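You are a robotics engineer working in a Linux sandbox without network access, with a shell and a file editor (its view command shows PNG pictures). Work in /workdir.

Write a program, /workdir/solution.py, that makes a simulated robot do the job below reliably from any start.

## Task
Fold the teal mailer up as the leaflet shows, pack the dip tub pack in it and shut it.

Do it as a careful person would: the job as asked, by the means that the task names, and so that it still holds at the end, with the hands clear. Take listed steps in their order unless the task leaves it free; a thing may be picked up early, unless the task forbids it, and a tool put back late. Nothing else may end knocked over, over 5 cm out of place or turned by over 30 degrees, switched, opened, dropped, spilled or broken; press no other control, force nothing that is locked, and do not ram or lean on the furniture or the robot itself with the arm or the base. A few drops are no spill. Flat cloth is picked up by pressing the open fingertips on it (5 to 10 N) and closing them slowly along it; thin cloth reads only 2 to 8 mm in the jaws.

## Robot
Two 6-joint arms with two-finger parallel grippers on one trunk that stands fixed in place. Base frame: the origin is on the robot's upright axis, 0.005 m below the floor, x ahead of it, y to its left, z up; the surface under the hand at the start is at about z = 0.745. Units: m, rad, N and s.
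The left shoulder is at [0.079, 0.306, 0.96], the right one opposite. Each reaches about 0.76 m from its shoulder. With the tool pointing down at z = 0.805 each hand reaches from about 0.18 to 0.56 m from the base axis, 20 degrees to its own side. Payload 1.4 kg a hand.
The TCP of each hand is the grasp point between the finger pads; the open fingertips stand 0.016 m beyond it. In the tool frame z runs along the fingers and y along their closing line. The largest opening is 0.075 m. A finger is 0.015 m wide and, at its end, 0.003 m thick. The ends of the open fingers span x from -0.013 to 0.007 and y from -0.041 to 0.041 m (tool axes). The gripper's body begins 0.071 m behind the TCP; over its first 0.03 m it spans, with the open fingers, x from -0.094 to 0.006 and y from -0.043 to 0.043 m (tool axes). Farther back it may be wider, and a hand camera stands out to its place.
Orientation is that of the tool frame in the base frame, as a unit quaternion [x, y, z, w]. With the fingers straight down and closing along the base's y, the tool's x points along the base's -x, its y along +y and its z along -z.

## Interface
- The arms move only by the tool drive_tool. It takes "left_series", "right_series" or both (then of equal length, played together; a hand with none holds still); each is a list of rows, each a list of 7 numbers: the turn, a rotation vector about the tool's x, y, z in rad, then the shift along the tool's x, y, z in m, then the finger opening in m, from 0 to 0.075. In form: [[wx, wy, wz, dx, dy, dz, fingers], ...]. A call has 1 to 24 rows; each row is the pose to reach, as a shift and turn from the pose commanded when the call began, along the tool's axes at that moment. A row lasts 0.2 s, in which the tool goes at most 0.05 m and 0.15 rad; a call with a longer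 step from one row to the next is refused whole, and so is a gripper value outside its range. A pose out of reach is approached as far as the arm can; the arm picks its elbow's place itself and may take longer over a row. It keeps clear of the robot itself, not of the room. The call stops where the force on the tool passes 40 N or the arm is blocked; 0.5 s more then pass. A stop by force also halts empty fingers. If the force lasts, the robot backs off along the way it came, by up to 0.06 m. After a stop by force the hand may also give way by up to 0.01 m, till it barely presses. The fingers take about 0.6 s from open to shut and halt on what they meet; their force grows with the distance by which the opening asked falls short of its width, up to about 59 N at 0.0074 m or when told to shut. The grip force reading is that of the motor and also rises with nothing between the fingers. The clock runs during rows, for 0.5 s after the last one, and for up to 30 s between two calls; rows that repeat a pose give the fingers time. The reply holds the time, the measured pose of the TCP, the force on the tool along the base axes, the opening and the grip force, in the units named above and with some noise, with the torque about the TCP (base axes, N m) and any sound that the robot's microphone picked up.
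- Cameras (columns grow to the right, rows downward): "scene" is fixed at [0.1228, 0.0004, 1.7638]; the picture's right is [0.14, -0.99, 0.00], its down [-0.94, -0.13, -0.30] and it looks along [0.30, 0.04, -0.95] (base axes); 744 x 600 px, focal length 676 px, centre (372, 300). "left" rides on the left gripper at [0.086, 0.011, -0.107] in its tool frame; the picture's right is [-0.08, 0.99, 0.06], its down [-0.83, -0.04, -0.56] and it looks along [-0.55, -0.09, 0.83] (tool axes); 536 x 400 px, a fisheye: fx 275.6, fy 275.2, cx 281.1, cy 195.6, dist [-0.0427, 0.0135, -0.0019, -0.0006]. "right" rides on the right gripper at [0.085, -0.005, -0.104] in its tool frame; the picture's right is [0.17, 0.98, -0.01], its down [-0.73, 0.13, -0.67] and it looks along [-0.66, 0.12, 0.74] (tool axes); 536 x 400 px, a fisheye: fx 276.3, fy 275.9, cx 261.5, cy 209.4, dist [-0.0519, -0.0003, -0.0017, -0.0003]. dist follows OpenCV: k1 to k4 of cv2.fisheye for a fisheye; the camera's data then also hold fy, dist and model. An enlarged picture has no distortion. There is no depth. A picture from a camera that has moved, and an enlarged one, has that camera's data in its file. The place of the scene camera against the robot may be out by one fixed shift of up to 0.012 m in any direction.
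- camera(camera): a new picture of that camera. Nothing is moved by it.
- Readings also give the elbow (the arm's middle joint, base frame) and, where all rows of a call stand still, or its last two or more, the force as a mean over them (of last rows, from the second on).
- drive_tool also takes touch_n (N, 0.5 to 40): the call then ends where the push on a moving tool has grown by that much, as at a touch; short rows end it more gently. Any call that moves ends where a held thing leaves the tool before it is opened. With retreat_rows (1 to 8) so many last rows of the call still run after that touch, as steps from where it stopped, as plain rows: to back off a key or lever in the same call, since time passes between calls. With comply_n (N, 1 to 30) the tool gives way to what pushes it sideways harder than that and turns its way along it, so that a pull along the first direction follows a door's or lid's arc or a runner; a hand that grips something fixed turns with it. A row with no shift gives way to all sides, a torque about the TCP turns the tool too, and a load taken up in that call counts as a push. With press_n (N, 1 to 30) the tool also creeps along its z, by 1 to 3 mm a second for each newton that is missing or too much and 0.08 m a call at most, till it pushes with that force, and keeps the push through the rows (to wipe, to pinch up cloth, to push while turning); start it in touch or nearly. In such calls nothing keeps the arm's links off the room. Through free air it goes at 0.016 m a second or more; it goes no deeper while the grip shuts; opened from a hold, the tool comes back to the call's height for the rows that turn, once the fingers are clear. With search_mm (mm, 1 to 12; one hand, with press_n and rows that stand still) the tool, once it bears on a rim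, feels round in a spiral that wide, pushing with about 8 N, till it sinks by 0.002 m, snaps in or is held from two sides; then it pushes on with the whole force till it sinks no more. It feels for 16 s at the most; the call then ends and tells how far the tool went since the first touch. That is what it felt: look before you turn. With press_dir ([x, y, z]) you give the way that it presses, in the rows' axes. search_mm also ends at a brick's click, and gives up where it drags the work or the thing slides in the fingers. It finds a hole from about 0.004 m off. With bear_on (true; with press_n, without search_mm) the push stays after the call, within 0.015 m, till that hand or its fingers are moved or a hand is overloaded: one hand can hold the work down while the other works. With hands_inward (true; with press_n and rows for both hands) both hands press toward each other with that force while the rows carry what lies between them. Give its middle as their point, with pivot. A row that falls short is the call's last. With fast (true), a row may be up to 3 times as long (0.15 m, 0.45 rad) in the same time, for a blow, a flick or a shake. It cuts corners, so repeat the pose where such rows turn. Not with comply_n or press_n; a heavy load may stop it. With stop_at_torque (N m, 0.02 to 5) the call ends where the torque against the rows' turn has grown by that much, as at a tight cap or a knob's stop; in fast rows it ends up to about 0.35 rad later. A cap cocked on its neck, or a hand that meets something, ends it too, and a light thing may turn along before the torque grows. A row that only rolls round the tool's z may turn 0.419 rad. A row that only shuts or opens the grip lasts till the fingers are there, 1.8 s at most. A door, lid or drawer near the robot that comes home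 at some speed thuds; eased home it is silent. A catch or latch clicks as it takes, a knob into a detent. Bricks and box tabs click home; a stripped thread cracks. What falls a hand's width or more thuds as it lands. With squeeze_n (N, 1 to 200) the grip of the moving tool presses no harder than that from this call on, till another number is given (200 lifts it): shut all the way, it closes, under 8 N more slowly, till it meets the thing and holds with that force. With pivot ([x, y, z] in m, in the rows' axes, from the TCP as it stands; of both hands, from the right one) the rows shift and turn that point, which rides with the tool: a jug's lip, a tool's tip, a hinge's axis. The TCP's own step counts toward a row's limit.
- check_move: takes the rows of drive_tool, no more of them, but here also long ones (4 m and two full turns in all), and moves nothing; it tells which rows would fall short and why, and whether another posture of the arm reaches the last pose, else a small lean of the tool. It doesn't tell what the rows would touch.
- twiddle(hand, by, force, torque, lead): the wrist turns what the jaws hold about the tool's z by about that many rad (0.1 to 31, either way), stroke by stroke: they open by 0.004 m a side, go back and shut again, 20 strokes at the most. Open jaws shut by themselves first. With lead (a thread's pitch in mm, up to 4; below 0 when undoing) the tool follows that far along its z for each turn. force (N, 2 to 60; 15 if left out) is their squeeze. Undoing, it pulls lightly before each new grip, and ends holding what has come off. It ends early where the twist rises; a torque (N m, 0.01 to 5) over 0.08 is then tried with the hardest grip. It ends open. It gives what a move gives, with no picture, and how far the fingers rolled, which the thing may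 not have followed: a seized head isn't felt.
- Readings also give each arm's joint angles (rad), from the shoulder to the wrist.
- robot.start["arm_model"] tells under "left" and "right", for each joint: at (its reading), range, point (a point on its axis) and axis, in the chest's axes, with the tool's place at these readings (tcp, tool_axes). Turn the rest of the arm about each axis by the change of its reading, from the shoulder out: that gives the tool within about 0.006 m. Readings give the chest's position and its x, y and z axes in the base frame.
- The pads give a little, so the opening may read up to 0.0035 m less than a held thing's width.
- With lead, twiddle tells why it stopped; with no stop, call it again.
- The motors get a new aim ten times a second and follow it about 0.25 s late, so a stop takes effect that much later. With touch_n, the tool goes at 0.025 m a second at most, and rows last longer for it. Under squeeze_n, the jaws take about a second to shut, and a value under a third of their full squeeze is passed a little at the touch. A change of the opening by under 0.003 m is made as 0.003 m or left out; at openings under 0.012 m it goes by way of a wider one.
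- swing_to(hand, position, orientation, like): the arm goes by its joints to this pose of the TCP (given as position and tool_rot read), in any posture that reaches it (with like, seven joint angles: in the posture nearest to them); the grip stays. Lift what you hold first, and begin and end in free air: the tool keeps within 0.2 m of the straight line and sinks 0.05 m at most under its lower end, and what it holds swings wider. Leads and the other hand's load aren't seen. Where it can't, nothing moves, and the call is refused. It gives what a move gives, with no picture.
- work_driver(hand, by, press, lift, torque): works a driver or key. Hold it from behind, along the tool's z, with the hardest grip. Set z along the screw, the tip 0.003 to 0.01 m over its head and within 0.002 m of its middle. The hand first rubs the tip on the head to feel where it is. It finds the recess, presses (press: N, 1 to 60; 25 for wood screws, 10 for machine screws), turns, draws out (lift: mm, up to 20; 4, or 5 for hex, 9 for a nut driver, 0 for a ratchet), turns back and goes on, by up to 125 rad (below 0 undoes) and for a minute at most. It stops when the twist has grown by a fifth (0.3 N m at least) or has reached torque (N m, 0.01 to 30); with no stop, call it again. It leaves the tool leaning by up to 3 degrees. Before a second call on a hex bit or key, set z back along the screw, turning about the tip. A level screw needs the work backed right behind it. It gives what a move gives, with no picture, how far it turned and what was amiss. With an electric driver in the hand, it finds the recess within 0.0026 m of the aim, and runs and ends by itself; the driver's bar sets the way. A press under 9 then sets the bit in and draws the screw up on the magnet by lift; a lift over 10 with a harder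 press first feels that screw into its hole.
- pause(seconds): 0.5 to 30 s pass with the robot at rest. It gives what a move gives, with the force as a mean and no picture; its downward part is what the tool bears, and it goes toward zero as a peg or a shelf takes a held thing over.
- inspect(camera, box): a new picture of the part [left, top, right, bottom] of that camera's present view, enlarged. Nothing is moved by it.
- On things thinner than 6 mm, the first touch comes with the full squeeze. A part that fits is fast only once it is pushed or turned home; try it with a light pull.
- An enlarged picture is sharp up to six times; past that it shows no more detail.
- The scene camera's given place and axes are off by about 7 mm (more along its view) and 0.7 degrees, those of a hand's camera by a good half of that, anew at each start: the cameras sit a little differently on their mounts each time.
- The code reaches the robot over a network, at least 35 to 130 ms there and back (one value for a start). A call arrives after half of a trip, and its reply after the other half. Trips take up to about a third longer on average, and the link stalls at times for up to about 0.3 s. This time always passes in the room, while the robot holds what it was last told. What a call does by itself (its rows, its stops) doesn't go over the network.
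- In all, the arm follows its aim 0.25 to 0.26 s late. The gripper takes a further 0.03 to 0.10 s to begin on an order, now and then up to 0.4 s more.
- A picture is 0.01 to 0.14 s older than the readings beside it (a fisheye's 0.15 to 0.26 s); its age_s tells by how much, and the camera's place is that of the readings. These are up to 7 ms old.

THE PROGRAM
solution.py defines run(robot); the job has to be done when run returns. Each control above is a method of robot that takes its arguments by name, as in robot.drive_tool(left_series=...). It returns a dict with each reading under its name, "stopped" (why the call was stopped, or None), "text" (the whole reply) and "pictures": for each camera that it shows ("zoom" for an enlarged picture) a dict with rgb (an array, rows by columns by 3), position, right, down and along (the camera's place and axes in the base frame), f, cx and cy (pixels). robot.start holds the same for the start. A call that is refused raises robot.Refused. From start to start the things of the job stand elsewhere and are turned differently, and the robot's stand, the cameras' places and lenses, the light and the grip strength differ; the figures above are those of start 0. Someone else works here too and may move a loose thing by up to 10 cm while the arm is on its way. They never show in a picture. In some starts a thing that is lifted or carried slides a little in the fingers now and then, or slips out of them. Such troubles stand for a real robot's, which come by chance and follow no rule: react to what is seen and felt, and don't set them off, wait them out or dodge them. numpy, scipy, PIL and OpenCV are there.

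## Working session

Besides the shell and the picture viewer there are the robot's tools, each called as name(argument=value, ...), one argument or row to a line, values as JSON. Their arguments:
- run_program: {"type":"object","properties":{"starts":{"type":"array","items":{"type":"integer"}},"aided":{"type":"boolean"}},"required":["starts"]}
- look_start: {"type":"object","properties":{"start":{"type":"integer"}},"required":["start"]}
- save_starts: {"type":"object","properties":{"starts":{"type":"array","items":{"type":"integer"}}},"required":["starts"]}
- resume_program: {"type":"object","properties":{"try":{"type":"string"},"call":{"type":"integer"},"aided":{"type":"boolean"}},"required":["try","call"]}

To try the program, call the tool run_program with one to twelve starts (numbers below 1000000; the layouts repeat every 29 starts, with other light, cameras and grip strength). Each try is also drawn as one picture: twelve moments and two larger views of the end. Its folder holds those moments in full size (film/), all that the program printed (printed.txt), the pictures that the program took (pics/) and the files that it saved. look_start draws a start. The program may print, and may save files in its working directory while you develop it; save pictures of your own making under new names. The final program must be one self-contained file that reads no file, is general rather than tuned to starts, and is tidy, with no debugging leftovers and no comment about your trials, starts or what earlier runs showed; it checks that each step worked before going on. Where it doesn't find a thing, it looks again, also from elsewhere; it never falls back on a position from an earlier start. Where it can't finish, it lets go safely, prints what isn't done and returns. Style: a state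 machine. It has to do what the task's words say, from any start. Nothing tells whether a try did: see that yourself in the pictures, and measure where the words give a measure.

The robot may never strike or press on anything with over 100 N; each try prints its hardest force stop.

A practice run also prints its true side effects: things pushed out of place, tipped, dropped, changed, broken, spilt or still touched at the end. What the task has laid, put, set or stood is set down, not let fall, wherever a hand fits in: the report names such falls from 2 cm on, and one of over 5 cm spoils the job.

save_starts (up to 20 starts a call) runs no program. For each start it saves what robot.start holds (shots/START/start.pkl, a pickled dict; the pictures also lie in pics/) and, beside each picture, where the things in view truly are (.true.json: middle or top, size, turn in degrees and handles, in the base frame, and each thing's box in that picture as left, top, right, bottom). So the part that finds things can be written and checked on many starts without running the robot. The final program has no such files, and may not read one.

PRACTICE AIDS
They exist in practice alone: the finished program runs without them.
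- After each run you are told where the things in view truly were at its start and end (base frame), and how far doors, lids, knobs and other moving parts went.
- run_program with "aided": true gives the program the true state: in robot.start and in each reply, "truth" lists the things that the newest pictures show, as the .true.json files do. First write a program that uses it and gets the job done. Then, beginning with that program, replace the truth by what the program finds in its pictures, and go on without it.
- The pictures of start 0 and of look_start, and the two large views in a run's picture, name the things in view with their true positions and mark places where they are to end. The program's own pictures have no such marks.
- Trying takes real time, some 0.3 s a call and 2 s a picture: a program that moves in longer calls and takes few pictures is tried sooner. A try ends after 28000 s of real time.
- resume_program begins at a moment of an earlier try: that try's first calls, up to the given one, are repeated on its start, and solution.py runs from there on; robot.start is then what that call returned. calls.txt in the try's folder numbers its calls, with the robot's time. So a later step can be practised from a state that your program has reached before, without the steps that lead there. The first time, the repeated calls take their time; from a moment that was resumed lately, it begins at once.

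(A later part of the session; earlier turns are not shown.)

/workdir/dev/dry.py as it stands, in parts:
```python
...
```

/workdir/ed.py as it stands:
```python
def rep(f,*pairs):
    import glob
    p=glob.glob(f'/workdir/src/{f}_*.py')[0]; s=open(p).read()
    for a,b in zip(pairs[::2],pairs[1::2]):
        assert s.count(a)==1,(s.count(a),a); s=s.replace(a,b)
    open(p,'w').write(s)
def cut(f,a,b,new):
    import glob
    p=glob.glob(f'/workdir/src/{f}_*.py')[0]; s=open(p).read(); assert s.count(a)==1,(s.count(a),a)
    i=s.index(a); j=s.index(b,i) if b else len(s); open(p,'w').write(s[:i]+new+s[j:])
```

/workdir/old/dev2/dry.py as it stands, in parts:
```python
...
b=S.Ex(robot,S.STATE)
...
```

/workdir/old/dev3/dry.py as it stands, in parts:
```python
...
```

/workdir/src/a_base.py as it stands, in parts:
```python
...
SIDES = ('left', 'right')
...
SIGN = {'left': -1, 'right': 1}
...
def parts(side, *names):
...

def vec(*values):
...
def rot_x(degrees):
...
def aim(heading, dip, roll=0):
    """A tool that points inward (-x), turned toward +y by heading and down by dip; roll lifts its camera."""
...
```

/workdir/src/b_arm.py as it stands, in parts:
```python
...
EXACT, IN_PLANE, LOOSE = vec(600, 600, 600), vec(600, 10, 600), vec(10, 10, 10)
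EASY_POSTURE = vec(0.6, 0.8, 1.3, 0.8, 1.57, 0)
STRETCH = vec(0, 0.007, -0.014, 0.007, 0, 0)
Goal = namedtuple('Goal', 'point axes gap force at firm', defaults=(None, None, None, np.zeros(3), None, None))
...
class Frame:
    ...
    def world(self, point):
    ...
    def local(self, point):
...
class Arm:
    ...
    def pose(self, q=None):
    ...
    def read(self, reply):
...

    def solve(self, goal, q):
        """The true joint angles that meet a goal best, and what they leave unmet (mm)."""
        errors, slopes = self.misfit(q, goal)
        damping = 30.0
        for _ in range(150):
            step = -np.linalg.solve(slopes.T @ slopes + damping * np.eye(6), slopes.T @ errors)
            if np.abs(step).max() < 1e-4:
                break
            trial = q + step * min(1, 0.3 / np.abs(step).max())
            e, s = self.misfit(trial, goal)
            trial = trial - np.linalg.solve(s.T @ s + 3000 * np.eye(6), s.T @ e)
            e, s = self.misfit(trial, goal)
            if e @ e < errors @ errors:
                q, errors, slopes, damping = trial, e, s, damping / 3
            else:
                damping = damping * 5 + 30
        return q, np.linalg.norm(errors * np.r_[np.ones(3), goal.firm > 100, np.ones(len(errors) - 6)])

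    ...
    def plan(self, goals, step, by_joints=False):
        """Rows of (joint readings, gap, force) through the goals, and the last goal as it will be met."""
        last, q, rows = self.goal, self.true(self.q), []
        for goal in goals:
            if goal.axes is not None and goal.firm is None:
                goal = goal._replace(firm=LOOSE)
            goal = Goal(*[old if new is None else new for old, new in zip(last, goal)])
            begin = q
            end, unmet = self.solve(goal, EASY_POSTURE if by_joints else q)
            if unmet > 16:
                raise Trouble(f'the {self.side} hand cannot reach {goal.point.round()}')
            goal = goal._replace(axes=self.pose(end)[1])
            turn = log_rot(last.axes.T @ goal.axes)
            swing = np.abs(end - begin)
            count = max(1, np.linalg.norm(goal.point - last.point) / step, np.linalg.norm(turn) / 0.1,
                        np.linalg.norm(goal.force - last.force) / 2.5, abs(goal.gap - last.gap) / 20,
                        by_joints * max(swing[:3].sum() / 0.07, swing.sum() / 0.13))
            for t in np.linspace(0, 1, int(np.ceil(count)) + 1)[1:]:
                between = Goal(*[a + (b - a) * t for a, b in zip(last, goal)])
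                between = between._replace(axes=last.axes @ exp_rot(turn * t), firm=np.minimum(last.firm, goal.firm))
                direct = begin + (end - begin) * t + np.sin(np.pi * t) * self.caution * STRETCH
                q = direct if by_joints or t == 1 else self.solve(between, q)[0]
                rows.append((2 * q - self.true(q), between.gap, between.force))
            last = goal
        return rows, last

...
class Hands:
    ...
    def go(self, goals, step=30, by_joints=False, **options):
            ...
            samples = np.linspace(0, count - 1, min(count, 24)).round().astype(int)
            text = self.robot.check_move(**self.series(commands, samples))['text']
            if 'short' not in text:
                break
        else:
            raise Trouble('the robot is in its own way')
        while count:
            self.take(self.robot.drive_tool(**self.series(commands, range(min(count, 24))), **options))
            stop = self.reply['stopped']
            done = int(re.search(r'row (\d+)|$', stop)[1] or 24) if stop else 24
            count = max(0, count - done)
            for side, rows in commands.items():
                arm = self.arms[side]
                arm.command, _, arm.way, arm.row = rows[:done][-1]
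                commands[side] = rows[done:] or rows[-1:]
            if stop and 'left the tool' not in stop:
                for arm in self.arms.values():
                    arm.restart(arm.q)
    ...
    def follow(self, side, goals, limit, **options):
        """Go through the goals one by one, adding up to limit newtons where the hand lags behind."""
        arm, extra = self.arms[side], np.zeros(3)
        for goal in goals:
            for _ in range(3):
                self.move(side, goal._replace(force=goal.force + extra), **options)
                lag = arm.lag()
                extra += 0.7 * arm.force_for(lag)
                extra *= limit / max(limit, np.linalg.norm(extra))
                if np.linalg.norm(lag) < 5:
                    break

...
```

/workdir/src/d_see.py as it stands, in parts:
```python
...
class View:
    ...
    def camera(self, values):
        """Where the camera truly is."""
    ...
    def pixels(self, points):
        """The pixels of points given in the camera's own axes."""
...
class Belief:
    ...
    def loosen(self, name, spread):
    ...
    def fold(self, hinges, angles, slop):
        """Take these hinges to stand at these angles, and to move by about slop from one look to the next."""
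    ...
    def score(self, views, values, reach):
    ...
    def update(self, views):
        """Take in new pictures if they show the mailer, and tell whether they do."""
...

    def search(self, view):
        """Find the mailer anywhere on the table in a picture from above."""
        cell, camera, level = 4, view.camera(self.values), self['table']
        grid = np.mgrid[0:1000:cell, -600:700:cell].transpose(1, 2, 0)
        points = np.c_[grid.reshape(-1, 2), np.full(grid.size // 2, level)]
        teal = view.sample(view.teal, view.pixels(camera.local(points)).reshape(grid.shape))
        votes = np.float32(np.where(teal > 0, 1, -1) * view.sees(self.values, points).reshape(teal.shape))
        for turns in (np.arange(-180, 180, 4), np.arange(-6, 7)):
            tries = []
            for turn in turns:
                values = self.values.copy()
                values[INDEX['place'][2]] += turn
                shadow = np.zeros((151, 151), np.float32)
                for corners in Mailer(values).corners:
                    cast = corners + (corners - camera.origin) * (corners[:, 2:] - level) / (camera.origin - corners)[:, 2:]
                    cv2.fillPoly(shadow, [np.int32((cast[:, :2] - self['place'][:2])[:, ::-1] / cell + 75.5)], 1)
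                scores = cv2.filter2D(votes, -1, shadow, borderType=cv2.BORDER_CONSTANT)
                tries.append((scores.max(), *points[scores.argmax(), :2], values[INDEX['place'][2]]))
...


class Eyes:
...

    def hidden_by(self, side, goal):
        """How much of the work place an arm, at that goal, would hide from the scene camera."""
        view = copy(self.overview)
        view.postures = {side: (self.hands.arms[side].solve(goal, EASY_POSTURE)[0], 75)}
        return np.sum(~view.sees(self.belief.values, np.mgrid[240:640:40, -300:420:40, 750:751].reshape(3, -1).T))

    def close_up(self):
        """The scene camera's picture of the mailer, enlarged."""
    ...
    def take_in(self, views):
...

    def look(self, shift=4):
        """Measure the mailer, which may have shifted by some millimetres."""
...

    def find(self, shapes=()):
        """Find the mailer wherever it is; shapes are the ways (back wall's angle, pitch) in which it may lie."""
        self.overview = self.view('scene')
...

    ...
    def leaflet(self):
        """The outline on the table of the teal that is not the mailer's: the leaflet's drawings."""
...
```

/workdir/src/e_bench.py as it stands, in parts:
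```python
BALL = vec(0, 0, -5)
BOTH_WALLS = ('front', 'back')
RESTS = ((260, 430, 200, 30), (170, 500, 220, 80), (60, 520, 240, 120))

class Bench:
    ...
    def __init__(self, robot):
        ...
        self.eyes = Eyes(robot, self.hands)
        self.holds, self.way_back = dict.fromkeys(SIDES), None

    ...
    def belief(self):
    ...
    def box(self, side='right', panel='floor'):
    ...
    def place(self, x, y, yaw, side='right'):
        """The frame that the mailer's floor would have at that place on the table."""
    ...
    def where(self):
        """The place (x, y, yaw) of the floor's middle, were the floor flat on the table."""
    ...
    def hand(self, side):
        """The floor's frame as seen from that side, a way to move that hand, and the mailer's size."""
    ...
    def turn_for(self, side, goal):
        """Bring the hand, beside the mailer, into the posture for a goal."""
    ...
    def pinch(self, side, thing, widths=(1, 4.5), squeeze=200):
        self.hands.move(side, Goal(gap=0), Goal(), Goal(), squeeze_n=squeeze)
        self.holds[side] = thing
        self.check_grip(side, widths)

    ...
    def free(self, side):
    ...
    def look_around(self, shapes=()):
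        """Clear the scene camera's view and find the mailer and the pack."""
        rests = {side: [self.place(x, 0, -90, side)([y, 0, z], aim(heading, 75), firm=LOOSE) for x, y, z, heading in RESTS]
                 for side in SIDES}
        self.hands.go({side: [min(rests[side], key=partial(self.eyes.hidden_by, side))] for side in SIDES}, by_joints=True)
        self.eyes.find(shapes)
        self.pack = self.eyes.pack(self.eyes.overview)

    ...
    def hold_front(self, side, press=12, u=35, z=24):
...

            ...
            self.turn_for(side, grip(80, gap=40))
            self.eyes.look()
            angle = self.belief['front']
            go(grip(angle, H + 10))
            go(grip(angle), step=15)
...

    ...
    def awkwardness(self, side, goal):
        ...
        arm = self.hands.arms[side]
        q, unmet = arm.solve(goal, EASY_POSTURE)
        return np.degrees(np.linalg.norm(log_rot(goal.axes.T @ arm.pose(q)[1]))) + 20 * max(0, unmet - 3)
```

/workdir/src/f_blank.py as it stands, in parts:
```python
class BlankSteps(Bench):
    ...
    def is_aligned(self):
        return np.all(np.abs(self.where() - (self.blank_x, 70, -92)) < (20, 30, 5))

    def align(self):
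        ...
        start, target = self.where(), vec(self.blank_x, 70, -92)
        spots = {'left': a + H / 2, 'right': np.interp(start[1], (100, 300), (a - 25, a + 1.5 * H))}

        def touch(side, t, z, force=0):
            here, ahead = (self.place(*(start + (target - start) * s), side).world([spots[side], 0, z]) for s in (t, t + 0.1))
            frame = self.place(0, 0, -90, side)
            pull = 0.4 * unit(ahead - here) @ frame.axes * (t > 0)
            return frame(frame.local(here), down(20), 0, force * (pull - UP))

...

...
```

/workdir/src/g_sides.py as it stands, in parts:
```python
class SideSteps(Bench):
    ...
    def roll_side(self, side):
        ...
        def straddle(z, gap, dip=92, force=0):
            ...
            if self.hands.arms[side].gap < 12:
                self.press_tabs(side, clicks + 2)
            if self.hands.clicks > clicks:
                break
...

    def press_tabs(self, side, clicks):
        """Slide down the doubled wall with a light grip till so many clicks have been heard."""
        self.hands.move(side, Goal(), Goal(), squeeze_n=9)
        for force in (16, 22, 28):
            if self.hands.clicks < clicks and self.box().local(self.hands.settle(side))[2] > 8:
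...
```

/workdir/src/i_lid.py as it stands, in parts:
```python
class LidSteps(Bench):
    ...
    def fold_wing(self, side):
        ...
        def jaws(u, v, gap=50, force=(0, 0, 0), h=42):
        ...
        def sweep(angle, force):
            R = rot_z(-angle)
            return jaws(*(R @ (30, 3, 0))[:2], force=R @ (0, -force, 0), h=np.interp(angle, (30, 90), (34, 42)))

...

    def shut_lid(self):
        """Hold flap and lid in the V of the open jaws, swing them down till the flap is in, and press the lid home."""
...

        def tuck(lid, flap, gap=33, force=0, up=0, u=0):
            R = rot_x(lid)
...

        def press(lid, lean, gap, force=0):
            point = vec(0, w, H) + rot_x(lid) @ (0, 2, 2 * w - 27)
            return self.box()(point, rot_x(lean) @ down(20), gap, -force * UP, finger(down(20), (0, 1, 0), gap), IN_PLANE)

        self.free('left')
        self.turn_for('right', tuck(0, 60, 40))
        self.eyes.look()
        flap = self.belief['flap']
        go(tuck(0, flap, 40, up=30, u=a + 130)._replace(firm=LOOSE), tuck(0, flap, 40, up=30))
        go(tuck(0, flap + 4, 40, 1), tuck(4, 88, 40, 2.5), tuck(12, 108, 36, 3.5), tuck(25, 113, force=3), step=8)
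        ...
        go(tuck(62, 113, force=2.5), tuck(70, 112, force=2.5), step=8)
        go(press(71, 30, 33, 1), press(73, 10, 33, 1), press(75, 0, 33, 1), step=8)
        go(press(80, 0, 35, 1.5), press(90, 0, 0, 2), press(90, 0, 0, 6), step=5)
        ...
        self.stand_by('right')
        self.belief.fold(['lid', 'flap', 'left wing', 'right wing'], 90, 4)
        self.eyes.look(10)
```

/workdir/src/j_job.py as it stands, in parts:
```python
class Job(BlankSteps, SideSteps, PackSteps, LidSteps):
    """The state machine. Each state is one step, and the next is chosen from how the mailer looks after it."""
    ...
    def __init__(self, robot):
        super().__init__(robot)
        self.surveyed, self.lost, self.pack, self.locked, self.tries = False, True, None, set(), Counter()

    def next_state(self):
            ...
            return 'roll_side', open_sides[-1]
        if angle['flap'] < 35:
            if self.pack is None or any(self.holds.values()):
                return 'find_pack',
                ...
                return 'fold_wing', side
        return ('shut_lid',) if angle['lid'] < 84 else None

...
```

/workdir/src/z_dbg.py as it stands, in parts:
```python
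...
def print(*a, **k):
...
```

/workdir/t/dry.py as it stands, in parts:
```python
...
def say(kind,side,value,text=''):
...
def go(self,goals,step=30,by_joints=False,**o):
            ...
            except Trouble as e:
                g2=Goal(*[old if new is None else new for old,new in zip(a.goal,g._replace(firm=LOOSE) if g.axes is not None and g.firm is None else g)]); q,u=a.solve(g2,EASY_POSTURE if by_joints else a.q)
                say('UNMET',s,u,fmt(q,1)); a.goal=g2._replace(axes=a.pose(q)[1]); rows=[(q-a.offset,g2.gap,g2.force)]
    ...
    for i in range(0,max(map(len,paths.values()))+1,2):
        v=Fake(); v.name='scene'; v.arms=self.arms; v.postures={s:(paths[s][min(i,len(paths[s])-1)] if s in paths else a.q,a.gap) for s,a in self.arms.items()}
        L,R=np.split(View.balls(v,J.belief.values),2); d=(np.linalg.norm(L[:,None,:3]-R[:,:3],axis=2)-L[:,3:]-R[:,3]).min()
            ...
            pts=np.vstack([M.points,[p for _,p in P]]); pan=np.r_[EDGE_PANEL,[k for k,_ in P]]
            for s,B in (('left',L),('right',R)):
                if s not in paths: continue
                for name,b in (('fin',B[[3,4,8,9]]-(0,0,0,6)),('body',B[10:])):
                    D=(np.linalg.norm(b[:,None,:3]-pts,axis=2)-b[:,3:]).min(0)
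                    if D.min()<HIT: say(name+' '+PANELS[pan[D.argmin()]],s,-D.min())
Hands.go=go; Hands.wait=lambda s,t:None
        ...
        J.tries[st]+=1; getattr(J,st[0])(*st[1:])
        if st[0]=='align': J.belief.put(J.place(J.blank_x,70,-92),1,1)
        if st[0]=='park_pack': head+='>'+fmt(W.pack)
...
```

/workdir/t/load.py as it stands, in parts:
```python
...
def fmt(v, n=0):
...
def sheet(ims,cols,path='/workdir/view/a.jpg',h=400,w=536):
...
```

View /workdir/view/a.jpg

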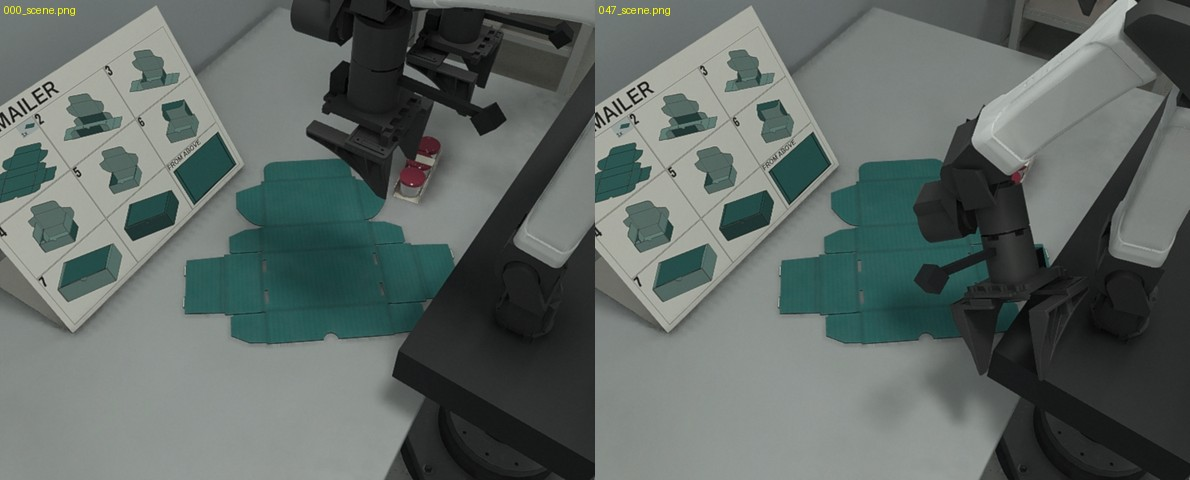

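```bash
cd /workdir && grep -h -i -o -E ".{0,160}(fell short|falls short|out of reach|as far as|short by).{0,260}" runs/0[0-7]*/printed.txt | sed -E 's/[0-9.]+/N/g' | sort | uniq -c | sort -rn | head -8 | cut -c1-480; sed -n '33,41p' runs/085_start22/calls.txt | tr '\n' ';'
```

```text
      4   CHECK N right (row N: the arm would meet the other arm; short by N m and N rad; no clear
      4   CHECK N left h(row N: the arm would meet the robot's body; short by N m and N rad; no
      4   CHECK N left h(row N: the arm would meet the other arm; short by N m and N rad; no clear
      4   CHECK N left h(row N: the arm would meet the other arm; short by N m and N rad; anothe
      2 N [N, N, N] (row N: the arm would meet the robot's body; short by N 
      1 {'stopped': None, 'text': 'left hand would fall short: row N (row N: joint N at its end (N is at the shoulder); short by N m and N rad; no clear posture reaches the last pose from here)', 'left hand would fall short': 'row N (row N: joint N at its end (N is at the shoulder); short by N m and N rad; no clear posture reaches the last pose from here)', 'truth': [{'name
      1 right hand would fall short: row N, N, N, N, N, N, N, N, N (row N: the arm would meet the robot's body; short by N m and N rad; no clear posture reaches the last pose from here)
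      1 right hand would fall short: row N, N, N (row N: the arm would meet the robot's body; short by N m and N rad; no clear posture reaches the last pose from here)
33 55.5 s pause;34 55.6 s camera;35 55.8 s camera;36 58.1 s check_move;37 62.3 s drive_tool;38 63.1 s drive_tool;39 63.3 s camera;40 63.9 s inspect;41 64.5 s check_move;
```

```bash
cd /workdir && grep -i -E "short|reach" runs/00[0-9]*/printed.txt runs/01[0-9]*/printed.txt | grep -v "would" | sed -E 's/\[[^]]*\]/[]/g' | cut -c1-420 | head -6; ls runs | head -12 | tr '\n' ' '
```

```text
runs/014_start1/printed.txt:55 [] every row is in reach
runs/014_start1/printed.txt:55 [] every row is in reach
runs/014_start1/printed.txt:ERR RuntimeError('unreachable right [] []') [] b.go(right=P([],sph(0,50),[],75)); b.pic('right')
003_start0 004_start3 005_start1 006_start1 006_start23 006_start3 007_start1 008_start1 008_start34 009_start1 010_start1 011_start1 
```

```bash
cd /workdir; cat > solution.py <<'E'
def run(robot):
    for rows in ([[0,0,0,-.045*(i+1),0,0,.075] for i in range(16)],[[0,0,.4*(i+1),0,0,0,.075] for i in range(10)]):
        r=robot.drive_tool(left_series=rows,right_series=[[0,0,0,-.005*(i+1),0,0,.075] for i in range(len(rows))])
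        print({k:v for k,v in r.items() if k not in robot.start or k in('stopped','right_position','clock')}); print(r['text'][:400])
E
```

```text
(no output)
```

run_program(
  starts=[1],
  aided=true,
)

```text
start 1: the program ran to its end; ended at 3 s after 2 calls; force stops 0; side effects: none; picture: runs/086_start1/film.png
truly, at the start (base frame, m): teal mailer middle [0.304, 0.076, 0.737], turned -93.0 degrees; dip tub pack middle [0.604, -0.197, 0.756], turned 151.0 degrees; teal mailer inside top [0.308, 0.076, 0.738], turned -93.0 degrees; teal mailer left outer wall middle [0.311, 0.199, 0.737], turned to -0.0 degrees (shut 90.0, open 0.0); teal mailer left front ear middle [0.234, 0.195, 0.737], turned to -0.0 degrees (shut 90.0, open 0.0); teal mailer left wall top middle [0.313, 0.229, 0.737], turned to 0.0 degrees (shut 90.0, open 0.0); teal mailer left back ear middle [0.387, 0.187, 0.737], turned to 0.0 degrees (shut 90.0, open 0.0); teal mailer left inner wall middle [0.314, 0.259, 0.737], turned to 0.0 degrees (shut 90.0, open 0.0); teal mailer front wall middle [0.227, 0.08, 0.737], turned to -0.0 degrees (shut 90.0, open 0.0); teal mailer back wall middle [0.382, 0.072, 0.737], turned to -0.0 degrees (shut 90.0, open 0.0); teal mailer left lid wing middle [0.465, 0.171, 0.737], turned to 0.0 degrees (shut 90.0, open 0.0); teal mailer lid middle [0.459, 0.068, 0.737], turned to -0.0 degrees (shut 90.0, open 0.0); teal mailer right outer wall middle [0.298, -0.047, 0.737], turned to -0.0 degrees (shut 90.0, open 0.0); teal mailer right front ear middle [0.221, -0.035, 0.737], turned to -0.0 degrees (shut 90.0, open 0.0); teal mailer right back ear middle [0.375, -0.043, 0.737], turned to 0.0 degrees (shut 90.0, open 0.0);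 teal mailer right wall top middle [0.296, -0.077, 0.737], turned to 0.0 degrees (shut 90.0, open 0.0)
truly, at the end (base frame, m): teal mailer middle [0.304, 0.076, 0.737], turned -93.0 degrees; dip tub pack middle [0.604, -0.197, 0.756], turned 151.0 degrees; teal mailer inside top [0.308, 0.076, 0.738], turned -93.0 degrees; teal mailer left back ear middle [0.387, 0.187, 0.737], turned to 0.0 degrees (shut 90.0, open 0.0); teal mailer left outer wall middle [0.311, 0.199, 0.737], turned to -0.0 degrees (shut 90.0, open 0.0); teal mailer left lid wing middle [0.465, 0.171, 0.737], turned to 0.0 degrees (shut 90.0, open 0.0); teal mailer back wall middle [0.382, 0.072, 0.737], turned to -0.0 degrees (shut 90.0, open 0.0); teal mailer left wall top middle [0.313, 0.229, 0.737], turned to 0.0 degrees (shut 90.0, open 0.0); teal mailer left inner wall middle [0.314, 0.259, 0.737], turned to 0.0 degrees (shut 90.0, open 0.0); teal mailer lid middle [0.459, 0.068, 0.737], turned to -0.0 degrees (shut 90.0, open 0.0); teal mailer left front ear middle [0.234, 0.195, 0.737], turned to -0.0 degrees (shut 90.0, open 0.0); teal mailer front wall middle [0.227, 0.08, 0.737], turned to -0.0 degrees (shut 90.0, open 0.0); teal mailer tuck flap middle [0.531, 0.064, 0.737], turned to -0.0 degrees (shut 90.0, open 0.0); teal mailer right back ear middle [0.375, -0.043, 0.737], turned to 0.0 degrees (shut 90.0, open 0.0); teal mailer right lid wing middle [0.453, -0.036, 0.737], turned to 0.0 degrees (shut 90.0, open 0.0); teal mailer right outer wall middle [0.298, -0.047, 0.737], turned to -0.0 degrees (shut 90.0, open 0.0)
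truly, parts that move: teal mailer left outer wall turns from 90 (shut) to 0 (open) degrees: -0 at the start, -0 to -0 on the way, -0 at the end; teal mailer left front ear turns from 90 (shut) to 0 (open) degrees: -0 at the start, -0 to -0 on the way, -0 at the end; teal mailer left wall top turns from 90 (shut) to 0 (open) degrees: 0 at the start, 0 to 0 on the way, 0 at the end; teal mailer left back ear turns from 90 (shut) to 0 (open) degrees: 0 at the start, 0 to 0 on the way, 0 at the end; teal mailer left inner wall turns from 90 (shut) to 0 (open) degrees: 0 at the start, 0 to 0 on the way, 0 at the end; teal mailer front wall turns from 90 (shut) to 0 (open) degrees: -0 at the start, -0 to -0 on the way, -0 at the end; teal mailer back wall turns from 90 (shut) to 0 (open) degrees: -0 at the start, -0 to -0 on the way, -0 at the end; teal mailer left lid wing turns from 90 (shut) to 0 (open) degrees: 0 at the start, 0 to 0 on the way, 0 at the end
{'stopped': None, 'clock': 1.2, 'left hand out of reach, approached as far as the arm can': 'row 3 (row 3: joint 4 at its end (1 is at the shoulder); short by 0.046 m and 0.0 rad)', 'right_position': [0.2758, -0.4582, 1.0006], "left joints allow a turn about the tool's z of": [2.443, -1.745], "right joints allow a turn about the tool's z of": [2.793, -1.571]}
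clock: 1.2
left_position: [0.3804, 0.1582, 1.0025]
left_tool_rot: [-0.003, 1.0, -0.006, 0.002]
left_force: [-4.9, 1.7, -2.4]
left_moment: [0.02, -0.01, 0.06]
left_grip_width: 0.075
left_gripper_force: 0.1
left_joint angles: [0.367, 0.478, 0.0, 1.138, 1.518, 1.56, 0.37]
left_elbow: [0.192, 0.2491, 1.1939]
left hand out of reach, approached as far as the arm can: row 3 (row 3: joint 4 at its end (1 
{'stopped': None, 'clock': 3.1, 'left hand out of reach, approached as far as the arm can': 'row 7 (row 7: joint 6 at its end (1 is at the shoulder); short by 0.001 m and 0.227 rad)', 'right_position': [0.3123, -0.4594, 1.0004], "left joints allow a turn about the tool's z of": [0.0, -4.189], "right joints allow a turn about the tool's z of": [2.618, -1.571]}
clock: 3.1
left_position: [0.3798, 0.1602, 1.001]
left_tool_rot: [0.953, 0.302, -0.009, -0.002]
left_force: [3.7, -1.6, 1.9]
left_moment: [0.01, 0.07, 0.0]
left_grip_width: 0.075
left_gripper_force: 0.1
left_joint angles: [0.522, 0.232, 0.0, 1.48, 1.443, 1.56, -2.005]
left_elbow: [0.1298, 0.2599, 1.2169]
left hand out of reach, approached as far as the arm can: row 7 (row 7: joint 6 at its end (1
```

```bash
cd /workdir && python3 - <<'E'
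from ed import *
rep('b',"            stop = self.reply['stopped']\n","            stop = self.reply['stopped'] or re.search('out of reach.*|$', self.reply['text'])[0]\n",
"EASY_POSTURE = vec(0.6, 0.8, 1.3, 0.8, 1.57, 0)","EASY_BEND = (0.8, 1.3, 0.8, 1.57, 0)",
'''    def solve(self, goal, q):
        """The true joint angles that meet a goal best, and what they leave unmet (mm)."""
''','''    def solve(self, goal, q=None):
        """The true joint angles, sought from q on, that meet a goal best, and what they leave unmet (mm)."""
        if q is None:
            x, y, _ = goal.point - 120 * goal.axes[:, 2] - self.points[0]
            q = vec(np.arctan2(y * SIGN[self.side], x), *EASY_BEND)
''',"self.solve(goal, EASY_POSTURE if by_joints else q)","self.solve(goal, None if by_joints else q)")
rep('d','''    def hidden_by(self, side, goal):
        """How much of the work place an arm, at that goal, would hide from the scene camera."""
        view = copy(self.overview)
        view.postures = {side: (self.hands.arms[side].solve(goal, EASY_POSTURE)[0], 75)}
''','''    def hidden_by(self, side, posture):
        """How much of the work place an arm, in that posture, would hide from the scene camera."""
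        view = copy(self.overview)
        view.postures = {side: (posture, 75)}
''')
cut('d',"    def look(self","    def find(",'''    def look(self, shift=4, hinges=(), choices=()):
        """Measure the mailer, which may have shifted by some millimetres; choices are likely angles of the hinges."""
        self.belief.loosen('place', (shift, shift, shift / 3))
        views = [self.close_up(), *map(self.view, SIDES)]
        if choices:
            self.belief.fold(hinges, max(choices, key=partial(self.belief.support, views, hinges)), 4)
        self.take_in(views)

''')
rep('d',"    def search(self, view):",'''    def support(self, views, hinges, angles):
        """How well the pictures can be met with these hinges at about these angles."""
        guess = deepcopy(self)
        guess.fold(hinges, angles, 4)
        guess.update(views)
        return guess.score(views, guess.values, 2)

    def search(self, view):''')
rep('e',"RESTS = ((260, 430, 200, 30), (170, 500, 220, 80), (60, 520, 240, 120))","RESTS = [vec(swing, 0.1, 1.75, 1.25, 1.4, 0) for swing in (-0.7, -1.2, -1.8)]",
"""        rests = {side: [self.place(x, 0, -90, side)([y, 0, z], aim(heading, 75), firm=LOOSE) for x, y, z, heading in RESTS]
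                 for side in SIDES}
        self.hands.go({side: [min(rests[side], key=partial(self.eyes.hidden_by, side))] for side in SIDES}, by_joints=True)
""","""        self.hands.go({side: [Goal(*arm.pose(min(RESTS, key=partial(self.eyes.hidden_by, side))), at=np.zeros(3), firm=EXACT)]
                       for side, arm in self.hands.arms.items()}, by_joints=True)
""","arm.solve(goal, EASY_POSTURE)","arm.solve(goal)",
"self.holds, self.way_back = dict.fromkeys(SIDES), None","self.holds, self.way_back, self.tries = dict.fromkeys(SIDES), None, Counter()")
rep('j',"self.surveyed, self.lost, self.pack, self.locked, self.tries = False, True, None, set(), Counter()","self.surveyed, self.lost, self.pack, self.locked = False, True, None, set()",
"        if angle['flap'] < 35:\n","""        if angle['lid'] > 25:
            return None if angle['lid'] > 85 and angle['flap'] > 75 else ('shut_lid',)
        if angle['flap'] < 35:
""","        return ('shut_lid',) if angle['lid'] < 84 else None","        return 'shut_lid',")
rep('f',"        return np.all(np.abs(self.where() - (self.blank_x, 70, -92)) < (20, 30, 5))","""        leeway = vec(20, 30, 5) * max(1, self.tries['align', ] - 2)
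        return np.all(np.abs(self.where() - (self.blank_x, 70, -92)) < leeway)""",
"""        spots = {'left'""","""        target[2] += 5 * np.tanh((target[2] - start[2]) / 5)
        spots = {'left'""",
"""            frame = self.place(0, 0, -90, side)
            pull = 0.4""","""            frame = self.place(0, 0, (t - 0.5) * (target[2] - start[2]) - 90, side)
            pull = 0.4""")
rep('g',"""        for _ in range(3):
            go(straddle(H - 38, 18, 90)""","""        for squeeze in (9, 15, 18):
            go(straddle(H - 38, 18, 90)""","""                self.press_tabs(side, clicks + 2)
""","""                self.belief.fold(parts(side, 'outer', 'rim', 'inner'), (90, 75, 104), 5)
                self.press_tabs(side, clicks + 2, squeeze)
""","def press_tabs(self, side, clicks):","def press_tabs(self, side, clicks, squeeze):","squeeze_n=9)\n        for force in (16, 22, 28):","squeeze_n=squeeze)\n        for force in np.minimum(1.8 * squeeze + vec(0, 6, 12), 30):")
rep('i',"""(R @ (30, 3, 0))[:2], force=R @ (0, -force, 0), h=np.interp(angle, (30, 90), (34, 42)))""","""(R @ (np.interp(angle, (0, 60), (27, 30)), 3, 0))[:2], force=R @ (0, -force, 0),
                        h=np.interp(angle, (0, 90), (38, 42)))""",
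"""        self.eyes.look()
        go(jaws(H + 35, 28, h=34)._replace(firm=LOOSE), jaws(28, 28, h=34))
""","""        go(jaws(H + 50, 30)._replace(firm=LOOSE))
        self.eyes.look()
        go(jaws(H + 10, 34, h=38), jaws(25, 34, h=38))
""","""        self.free('left')
        self.turn_for('right', tuck(0, 60, 40))
        self.eyes.look()
        flap = self.belief['flap']
""","""        self.turn_for('right', tuck(0, 60, 40))
        self.back_up('left')
        start, flap = self.belief['lid'], self.belief['flap']
""","    def shut_lid(self):",'''    def back_up(self, side):
        """Lay the closed fingers against the back wall, so that the box cannot slide away."""
        def behind(u, v):
            return self.box(side)([u, w + v, 28], aim(-28, 35), 0, at=BALL)

        _, go, a, w, H = self.hand(side)
        self.turn_for(side, behind(0, 0))
        go(behind(a + 60, 45))
        self.eyes.look()
        go(behind(10, 20))
        go(behind(0, 9), step=5)
        self.holds[side] = 'back wall'
        self.eyes.look()

    def shut_lid(self):''')
cut('i',"        go(tuck(0, flap, 40, up=30, u","        go(press(71",'''        go(tuck(start, flap, 40, up=30, u=a + 130)._replace(firm=LOOSE), tuck(start, flap, 40, up=30))
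        stages = ((0, flap + 4, 40, 1), (4, 88, 40, 2.5), (12, 108, 36, 3.5), (25, 113, 33, 3),
                  *[(lid, 113, 33, 2.5) for lid in (40, 55, 62, 70)])
        for lid, flap, gap, force in stages:
            lid = max(lid, start - lid / 4)
            self.hands.go({'right': [tuck(lid, flap, gap, force)],
                           'left': [self.box()(force=(0, -0.8 * force * np.sin(np.radians(lid)), 0))]}, step=8)
        self.hands.go({'right': [press(71, 30, 33, 1)], 'left': [Goal()]}, step=8)
''')
rep('i',"go(press(71, 30, 33, 1), press(73","go(press(73","""        self.belief.fold(['lid', 'flap', 'left wing', 'right wing'], 90, 4)
        self.eyes.look(10)""","""        self.free('left')
        self.eyes.look(10, ('lid', 'flap'), ((91, 88), (78, 95), (65, 100), (54, 50), (35, 65), (10, 65)))""")
E
sed -i 's/a.solve(g2,EASY_POSTURE if by_joints else a.q)/a.solve(g2,None if by_joints else a.q)/' t/dry.py
python3 - <<'E'
p='/workdir/t/dry.py'; s=open(p).read()
s=s.replace("        if HIT:\n","""        for s,B in (('left',L),('right',R)):
            d=min([-cv2.pointPolygonTest(lf,tuple(b[:2]),True)-b[3]+max(0,b[2]-780)*.3 for b in B])
            if d<15 and s in paths: say('LEAFLET',s,-d)
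        if HIT:
""").replace("        if st[0]=='align'","        if st[0]=='shut_lid': J.belief.fold(('lid','flap'),(91,88) if J.tries[st]>1 else (54,50),4)\n        if st[0]=='align'")
open(p,'w').write(s)
E
cat t/dryall.sh; time sh t/dryall.sh
```

```text
cd /workdir; export OMP_NUM_THREADS=1; python3 t/dry.py ${1:-20} $(seq 0 14) > /tmp/o1 2>&1 &
python3 t/dry.py ${1:-20} $(seq 15 28) > /tmp/o2 2>&1; wait; cat /tmp/o1 /tmp/o2 | awk '/^[0-9]/{h=$1; if ($NF ~ /\)/) print; next}{print h,$0}' | sort -k2,3 -s | head -${2:-40}
                     ~~~~~~~~~~~~~~~~^^^^^^^^^
     ~~~~~~~~~~~~~~~~^^^^^^^^^^^^^^^^^^^^^^^^^^^^^^^^^
     ~~~~~~~~~~~~~^^^^^^^^^^^^^^^^^^^^^^^^^^^^^^^^^^^^^^^^^^^^^^^^^^^^^^^^^^^^^^^^^^^^^^^^^^^^^^^^^^^^^^^^^^^^^^^^^^^^^^^^^
                    ^^^^^^^^^^^^^^^^^^^^^^^^^^^^^^^^^^^^^^^^^^^^^^^^^^^^^^^^^^
                  ~~~~~~~~~~^^^^^^^^^^^^^^^^^^^
                         ^^^^^^^^^^
                     ~~~~~~~~~~~~~~~~^^^^^^^^^
     ~~~~~~~~~~~~~~~~^^^^^^^^^^^^^^^^^^^^^^^^^^^^^^^^^
     ~~~~~~~~~~~~~^^^^^^^^^^^^^^^^^^^^^^^^^^^^^^^^^^^^^^^^^^^^^^^^^^^^^^^^^^^^^^^^^^^^^^^^^^^^^^^^^^^^^^^^^^^^^^^^^^^^^^^^^
                    ^^^^^^^^^^^^^^^^^^^^^^^^^^^^^^^^^^^^^^^^^^^^^^^^^^^^^^^^^^
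                  ~~~~~~~~~~^^^^^^^^^^^^^^^^^^^
                         ^^^^^^^^^^
   File "/workdir/src/d_see.py", line 85, in balls
   File "/workdir/src/d_see.py", line 85, in balls
   File "/workdir/src/e_bench.py", line 77, in look_around
   File "/workdir/src/e_bench.py", line 77, in look_around
   File "/workdir/src/j_job.py", line 62, in take_stock
   File "/workdir/src/j_job.py", line 62, in take_stock
   File "/workdir/t/dry.py", line 66, in <module>
   File "/workdir/t/dry.py", line 27, in go
   File "/workdir/t/dry.py", line 66, in <module>
   File "/workdir/t/dry.py", line 27, in go
 AttributeError: 'Fake' object has no attribute 'chain'
 AttributeError: 'Fake' object has no attribute 'chain'
 Traceback (most recent call last):
 Traceback (most recent call last):
real	0m1.332s
user	0m2.166s
sys	0m0.338s
```

```bash
cd /workdir && sed -i "s/v=Fake(); v.name='scene'/v=View.__new__(View); v.name='scene'/" t/dry.py && python3 t/dry.py 20 22 2>&1 | tail -8 && NOISE=1 sh t/dryall.sh 20 50
```

```text
    align:49 jump r 55 
    fold_ear:25 LEAFLET l -1 
    fold_ear:26 LEAFLET l -2 
    press_tabs:158 UNMET l 49 [0.7 0.5 2.3 -0.2 2.0 0.6]
    press_tabs:158 UNMET r 49 [0.7 0.5 2.3 -0.2 2.0 0.6]
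    back_up:66 LEAFLET l 36 
    back_up:68 LEAFLET l 36 
    shut_lid:103 LEAFLET l -13 
22     align:46 dev r 43 [-38 16 11]
22     align:48 dev r 45 [-41 15 10]
22     align:49 dev r 43 [-39 15 8]
22     align:49 jump r 60 
4     back_up:66 LEAFLET l 55 
13     back_up:66 LEAFLET l 4 
22     back_up:66 LEAFLET l 34 
25     back_up:66 LEAFLET l -10 
8     back_up:66 dev l 23 [-8 -21 1]
20     back_up:66 dev l 21 [-9 -19 1]
20     back_up:66 jump l 45 
24     back_up:66 jump l 45 
4     back_up:68 LEAFLET l 55 
13     back_up:68 LEAFLET l 11 
22     back_up:68 LEAFLET l 34 
25     back_up:68 LEAFLET l 1 
4     back_up:69 LEAFLET l 26 
13     back_up:69 LEAFLET l 8 
25     back_up:69 LEAFLET l 1 
13     bear_down:92 UNMET l 16 [0.7 0.5 2.3 -0.0 2.0 0.7]
16     bear_down:92 UNMET r 17 [0.8 0.5 2.4 -0.1 2.0 0.8]
0     bear_down:92 jump l 46 
0     bear_down:92 jump r 46 
1     bear_down:92 jump r 47 
4     bear_down:92 jump l 52 
4     bear_down:92 jump r 46 
10     bear_down:92 jump r 46 
13     bear_down:92 jump r 47 
16     bear_down:92 jump l 53 
18     bear_down:92 jump l 46 
19     bear_down:92 jump l 50 
19     bear_down:92 jump r 45 
22     bear_down:92 jump r 47 
4     fold_ear:25 LEAFLET l 3 
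6     fold_ear:25 LEAFLET r -14 
22     fold_ear:25 LEAFLET l -12 
20     fold_ear:25 jump l 50 
4     fold_ear:26 LEAFLET l 3 
6     fold_ear:26 LEAFLET r -14 
22     fold_ear:26 LEAFLET l -14 
6     fold_ear:30 ARMS b -1 
22     fold_flap:22 ARMS b -1 
17     fold_flap:22 dev l 20 [0 20 0]
22     fold_flap:24 ARMS b -1 
0     fold_flap:25 dev l 21 [0 21 0]
4     fold_flap:25 dev l 21 [0 21 0]
13     fold_flap:25 dev l 20 [0 20 0]
19     fold_flap:25 dev l 21 [0 21 0]
26     fold_flap:25 dev l 21 [0 21 0]
13     fold_front:187 UNMET l 28 [1.1 0.3 2.4 0.0 1.6 -0.6]
```

```bash
cd /workdir && python3 - <<'E'
from ed import *
rep('i',"aim(-28, 35)","aim(-10, 30)","go(behind(a + 60, 45))","go(behind(a + 50, 22))","go(behind(10, 20))","go(behind(30, 18))","go(behind(0, 9), step=5)","go(behind(22, 9), step=5)",
"force=0, up=0, u=0):","force=0, up=0, u=-12):","point = vec(0, w, H) + rot_x(lid) @ (0, 2, 2 * w - 27)","point = vec(-12, w, H) + rot_x(lid) @ (0, 2, 2 * w - 27)")
E
cat > t/dryall.sh <<'E'
cd /workdir; export OMP_NUM_THREADS=1; python3 t/dry.py ${1:-23} $(seq 0 14) > /tmp/o1 2>&1 &
python3 t/dry.py ${1:-23} $(seq 15 28) > /tmp/o2 2>&1; wait; cat /tmp/o1 /tmp/o2 | python3 -c "
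import sys,re,collections
D=collections.defaultdict(list)
for l in sys.stdin:
    if l[0].isdigit():
        h=l.split()[0]
        if ')' in l: print(l,end='')
    elif (m:=re.match(r' +(\S+:\d+ .* [lrb]) (-?\d+)',l)): D[m[1]].append(h+':'+m[2])
    else: print(l[:100],end='')
for k in sorted(D): print(k,*D[k][:7],'..%d'%len(D[k]) if len(D[k])>7 else '')"
E
NOISE=1 sh t/dryall.sh; HIT=12 python3 t/dry.py 25 3 4 | grep -E "back_up|shut_lid|fold_wing"
```

```text
align:46 dev r 22:43 
align:48 dev r 22:45 
align:49 dev r 22:43 
align:49 jump r 22:60 
back_up:66 LEAFLET l 4:35 22:3 
back_up:68 LEAFLET l 4:35 22:3 
back_up:69 LEAFLET l 4:22 
bear_down:92 UNMET l 13:16 
bear_down:92 UNMET r 16:17 
bear_down:92 jump l 0:46 4:52 16:53 18:46 19:50 
bear_down:92 jump r 0:46 1:47 4:46 10:46 13:47 19:45 22:47 
fold_ear:25 LEAFLET l 4:3 22:-12 
fold_ear:25 LEAFLET r 6:-14 
fold_ear:25 jump l 20:50 
fold_ear:26 LEAFLET l 4:3 22:-14 
fold_ear:26 LEAFLET r 6:-14 
fold_ear:30 ARMS b 6:-1 
fold_flap:22 ARMS b 22:-1 
fold_flap:24 ARMS b 22:-1 
fold_front:187 UNMET l 13:28 
follow:276 ARMS b 6:-1 
hand_over:120 UNMET r 13:20 18:33 
hand_over:120 jump r 13:51 
park_pack:67 jump r 3:87 
press_tabs:158 UNMET l 0:49 1:49 4:49 6:49 10:49 11:49 13:49 ..17
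press_tabs:158 UNMET r 0:49 1:49 4:49 7:49 10:49 13:49 14:49 ..16
roll_side:138 jump l 4:52 16:51 17:45 18:49 19:48 
roll_side:138 jump r 1:47 4:45 13:46 22:50 
shut_lid:103 LEAFLET l 4:21 
shut_lid:103 jump l 8:47 12:46 24:48 
shut_lid:90 dev r 18:24 22:24 
shut_lid:95 LEAFLET l 4:10 
shut_lid:97 LEAFLET l 4:10 
take_pack:47 dev r 8:37 20:44 
    fold_wing:47 fin right wing r -12 
    fold_wing:48 fin right wing r -2 
    fold_wing:50 fin right wing r -6 
    fold_wing:50 body right wing r 21 
    fold_wing:50 fin flap r -3 
    fold_wing:51 fin right wing r 15 
    fold_wing:51 body right wing r 21 
    fold_wing:53 fin right wing r 9 
    fold_wing:53 body right wing r 21 
    fold_wing:54 fin right wing r -0 
    fold_wing:54 body right wing r 0 
    fold_wing:47 fin left wing l -12 
    fold_wing:48 fin left wing l -2 
    fold_wing:50 fin left wing l -6 
    fold_wing:50 body left wing l 21 
    fold_wing:50 fin flap l -3 
    fold_wing:51 fin left wing l 15 
    fold_wing:51 body left wing l 21 
    fold_wing:53 fin left wing l 9 
    fold_wing:53 body left wing l 21 
    fold_wing:54 fin left wing l -0 
    fold_wing:54 body left wing l 0 
    shut_lid:87 body flap r 9 
    back_up:69 body left wing l -10 
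    shut_lid:95 body left wing l -10 
    shut_lid:95 fin flap r 18 
    shut_lid:95 body flap r 5 
    shut_lid:97 body left wing l -10 
    shut_lid:98 body flap r 8 
    shut_lid:99 body flap r 17 
    shut_lid:101 body flap r 27 
    shut_lid:101 fin flap r 14 
    shut_lid:102 fin flap r -7 
    shut_lid:102 body flap r 26 
    shut_lid:103 body left wing l -10 
    back_up:69 body left outer l -12 
    shut_lid:95 body left outer l -12 
    shut_lid:97 body left outer l -12 
    shut_lid:97 fin flap r 12 
    shut_lid:97 body flap r -1 
    shut_lid:98 fin flap r 4 
    shut_lid:99 fin flap r 14 
    shut_lid:103 body left outer l -12 
    fold_wing:48 fin right wing r -11 
    fold_wing:50 fin right wing r -6 
    fold_wing:50 body right wing r 21 
    fold_wing:50 fin flap r -4 
    fold_wing:51 fin right wing r 13 
    fold_wing:51 body right wing r 21 
    fold_wing:53 fin right wing r 9 
    fold_wing:53 body right wing r 21 
    fold_wing:54 fin right wing r -4 
    fold_wing:54 body right wing r -4 
    fold_wing:48 fin left wing l -11 
    fold_wing:50 fin left wing l -6 
    fold_wing:50 body left wing l 21 
    fold_wing:50 fin flap l -4 
    fold_wing:51 fin left wing l 13 
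    fold_wing:51 body left wing l 21 
    fold_wing:53 fin left wing l 9 
    fold_wing:53 body left wing l 21 
    fold_wing:54 fin left wing l -4 
    fold_wing:54 body left wing l -4 
    shut_lid:87 body flap r -8 
    back_up:66 LEAFLET l -4 
    back_up:68 LEAFLET l -4 
    back_up:69 LEAFLET l -11 
    back_up:69 body left wing l -10 
    shut_lid:95 body left wing l -10 
    shut_lid:95 fin flap r 14 
    shut_lid:95 body flap r -2 
    shut_lid:97 body left wing l -10 
    shut_lid:98 body flap r -3 
    shut_lid:99 body flap r 7 
    shut_lid:101 body flap r 16 
    shut_lid:102 body flap r 16 
    shut_lid:103 body left wing l -10 
    shut_lid:97 fin flap r 6 
    shut_lid:97 body flap r -4 
    shut_lid:98 fin flap r 3 
    shut_lid:99 fin flap r 15 
    shut_lid:101 fin flap r 15 
```

```bash
cd /workdir && cat > t/w1.py <<'E'
exec(open('/workdir/t/load.py').read())
class Fake: Refused=KeyError
ims=[]
for n in (4,13,22):
    s=pickle.load(open(f'shots/{n}/start.pkl','rb')); r=Fake(); r.start=s; r.camera=lambda camera:s; J=Job(r); e=J.eyes
    e.belief.search(e.overview); e.take_in([e.overview]); lf=e.leaflet()[:,0]; print(n,fmt(J.where()),fmt(J.belief['size']),[fmt(p) for p in cv2.approxPolyDP(lf,8,True)[:,0]])
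    im=e.overview.rgb.copy(); cam=e.overview.camera(J.belief.values); a,w,H=J.belief['size']
    for P,c in ((np.c_[lf,np.full(len(lf),J.belief['table']+30)],(255,0,0)),(J.place(375,0,-90).world(vec((a,w,0),(-a,w,0),(-a,-w,0),(a,-w,0))),(255,255,0))):
        cv2.polylines(im,[np.int32(e.overview.pixels(cam.local(P)))],True,c,2)
    ims.append(im)
sheet(ims,3)
E
python3 t/w1.py
```

```text
4 [315 130 -111] [100 58 55] ['[2000 0]', '[782 524]', '[615 443]', '[593 183]', '[625 78]']
13 [283 217 -87] [99 58 56] ['[2000 0]', '[862 540]', '[667 432]', '[646 369]', '[618 217]', '[611 55]']
22 [337 305 -140] [92 55 54] ['[2000 0]', '[851 487]', '[627 547]', '[606 504]', '[583 370]', '[587 212]', '[659 163]', '[860 91]']
```

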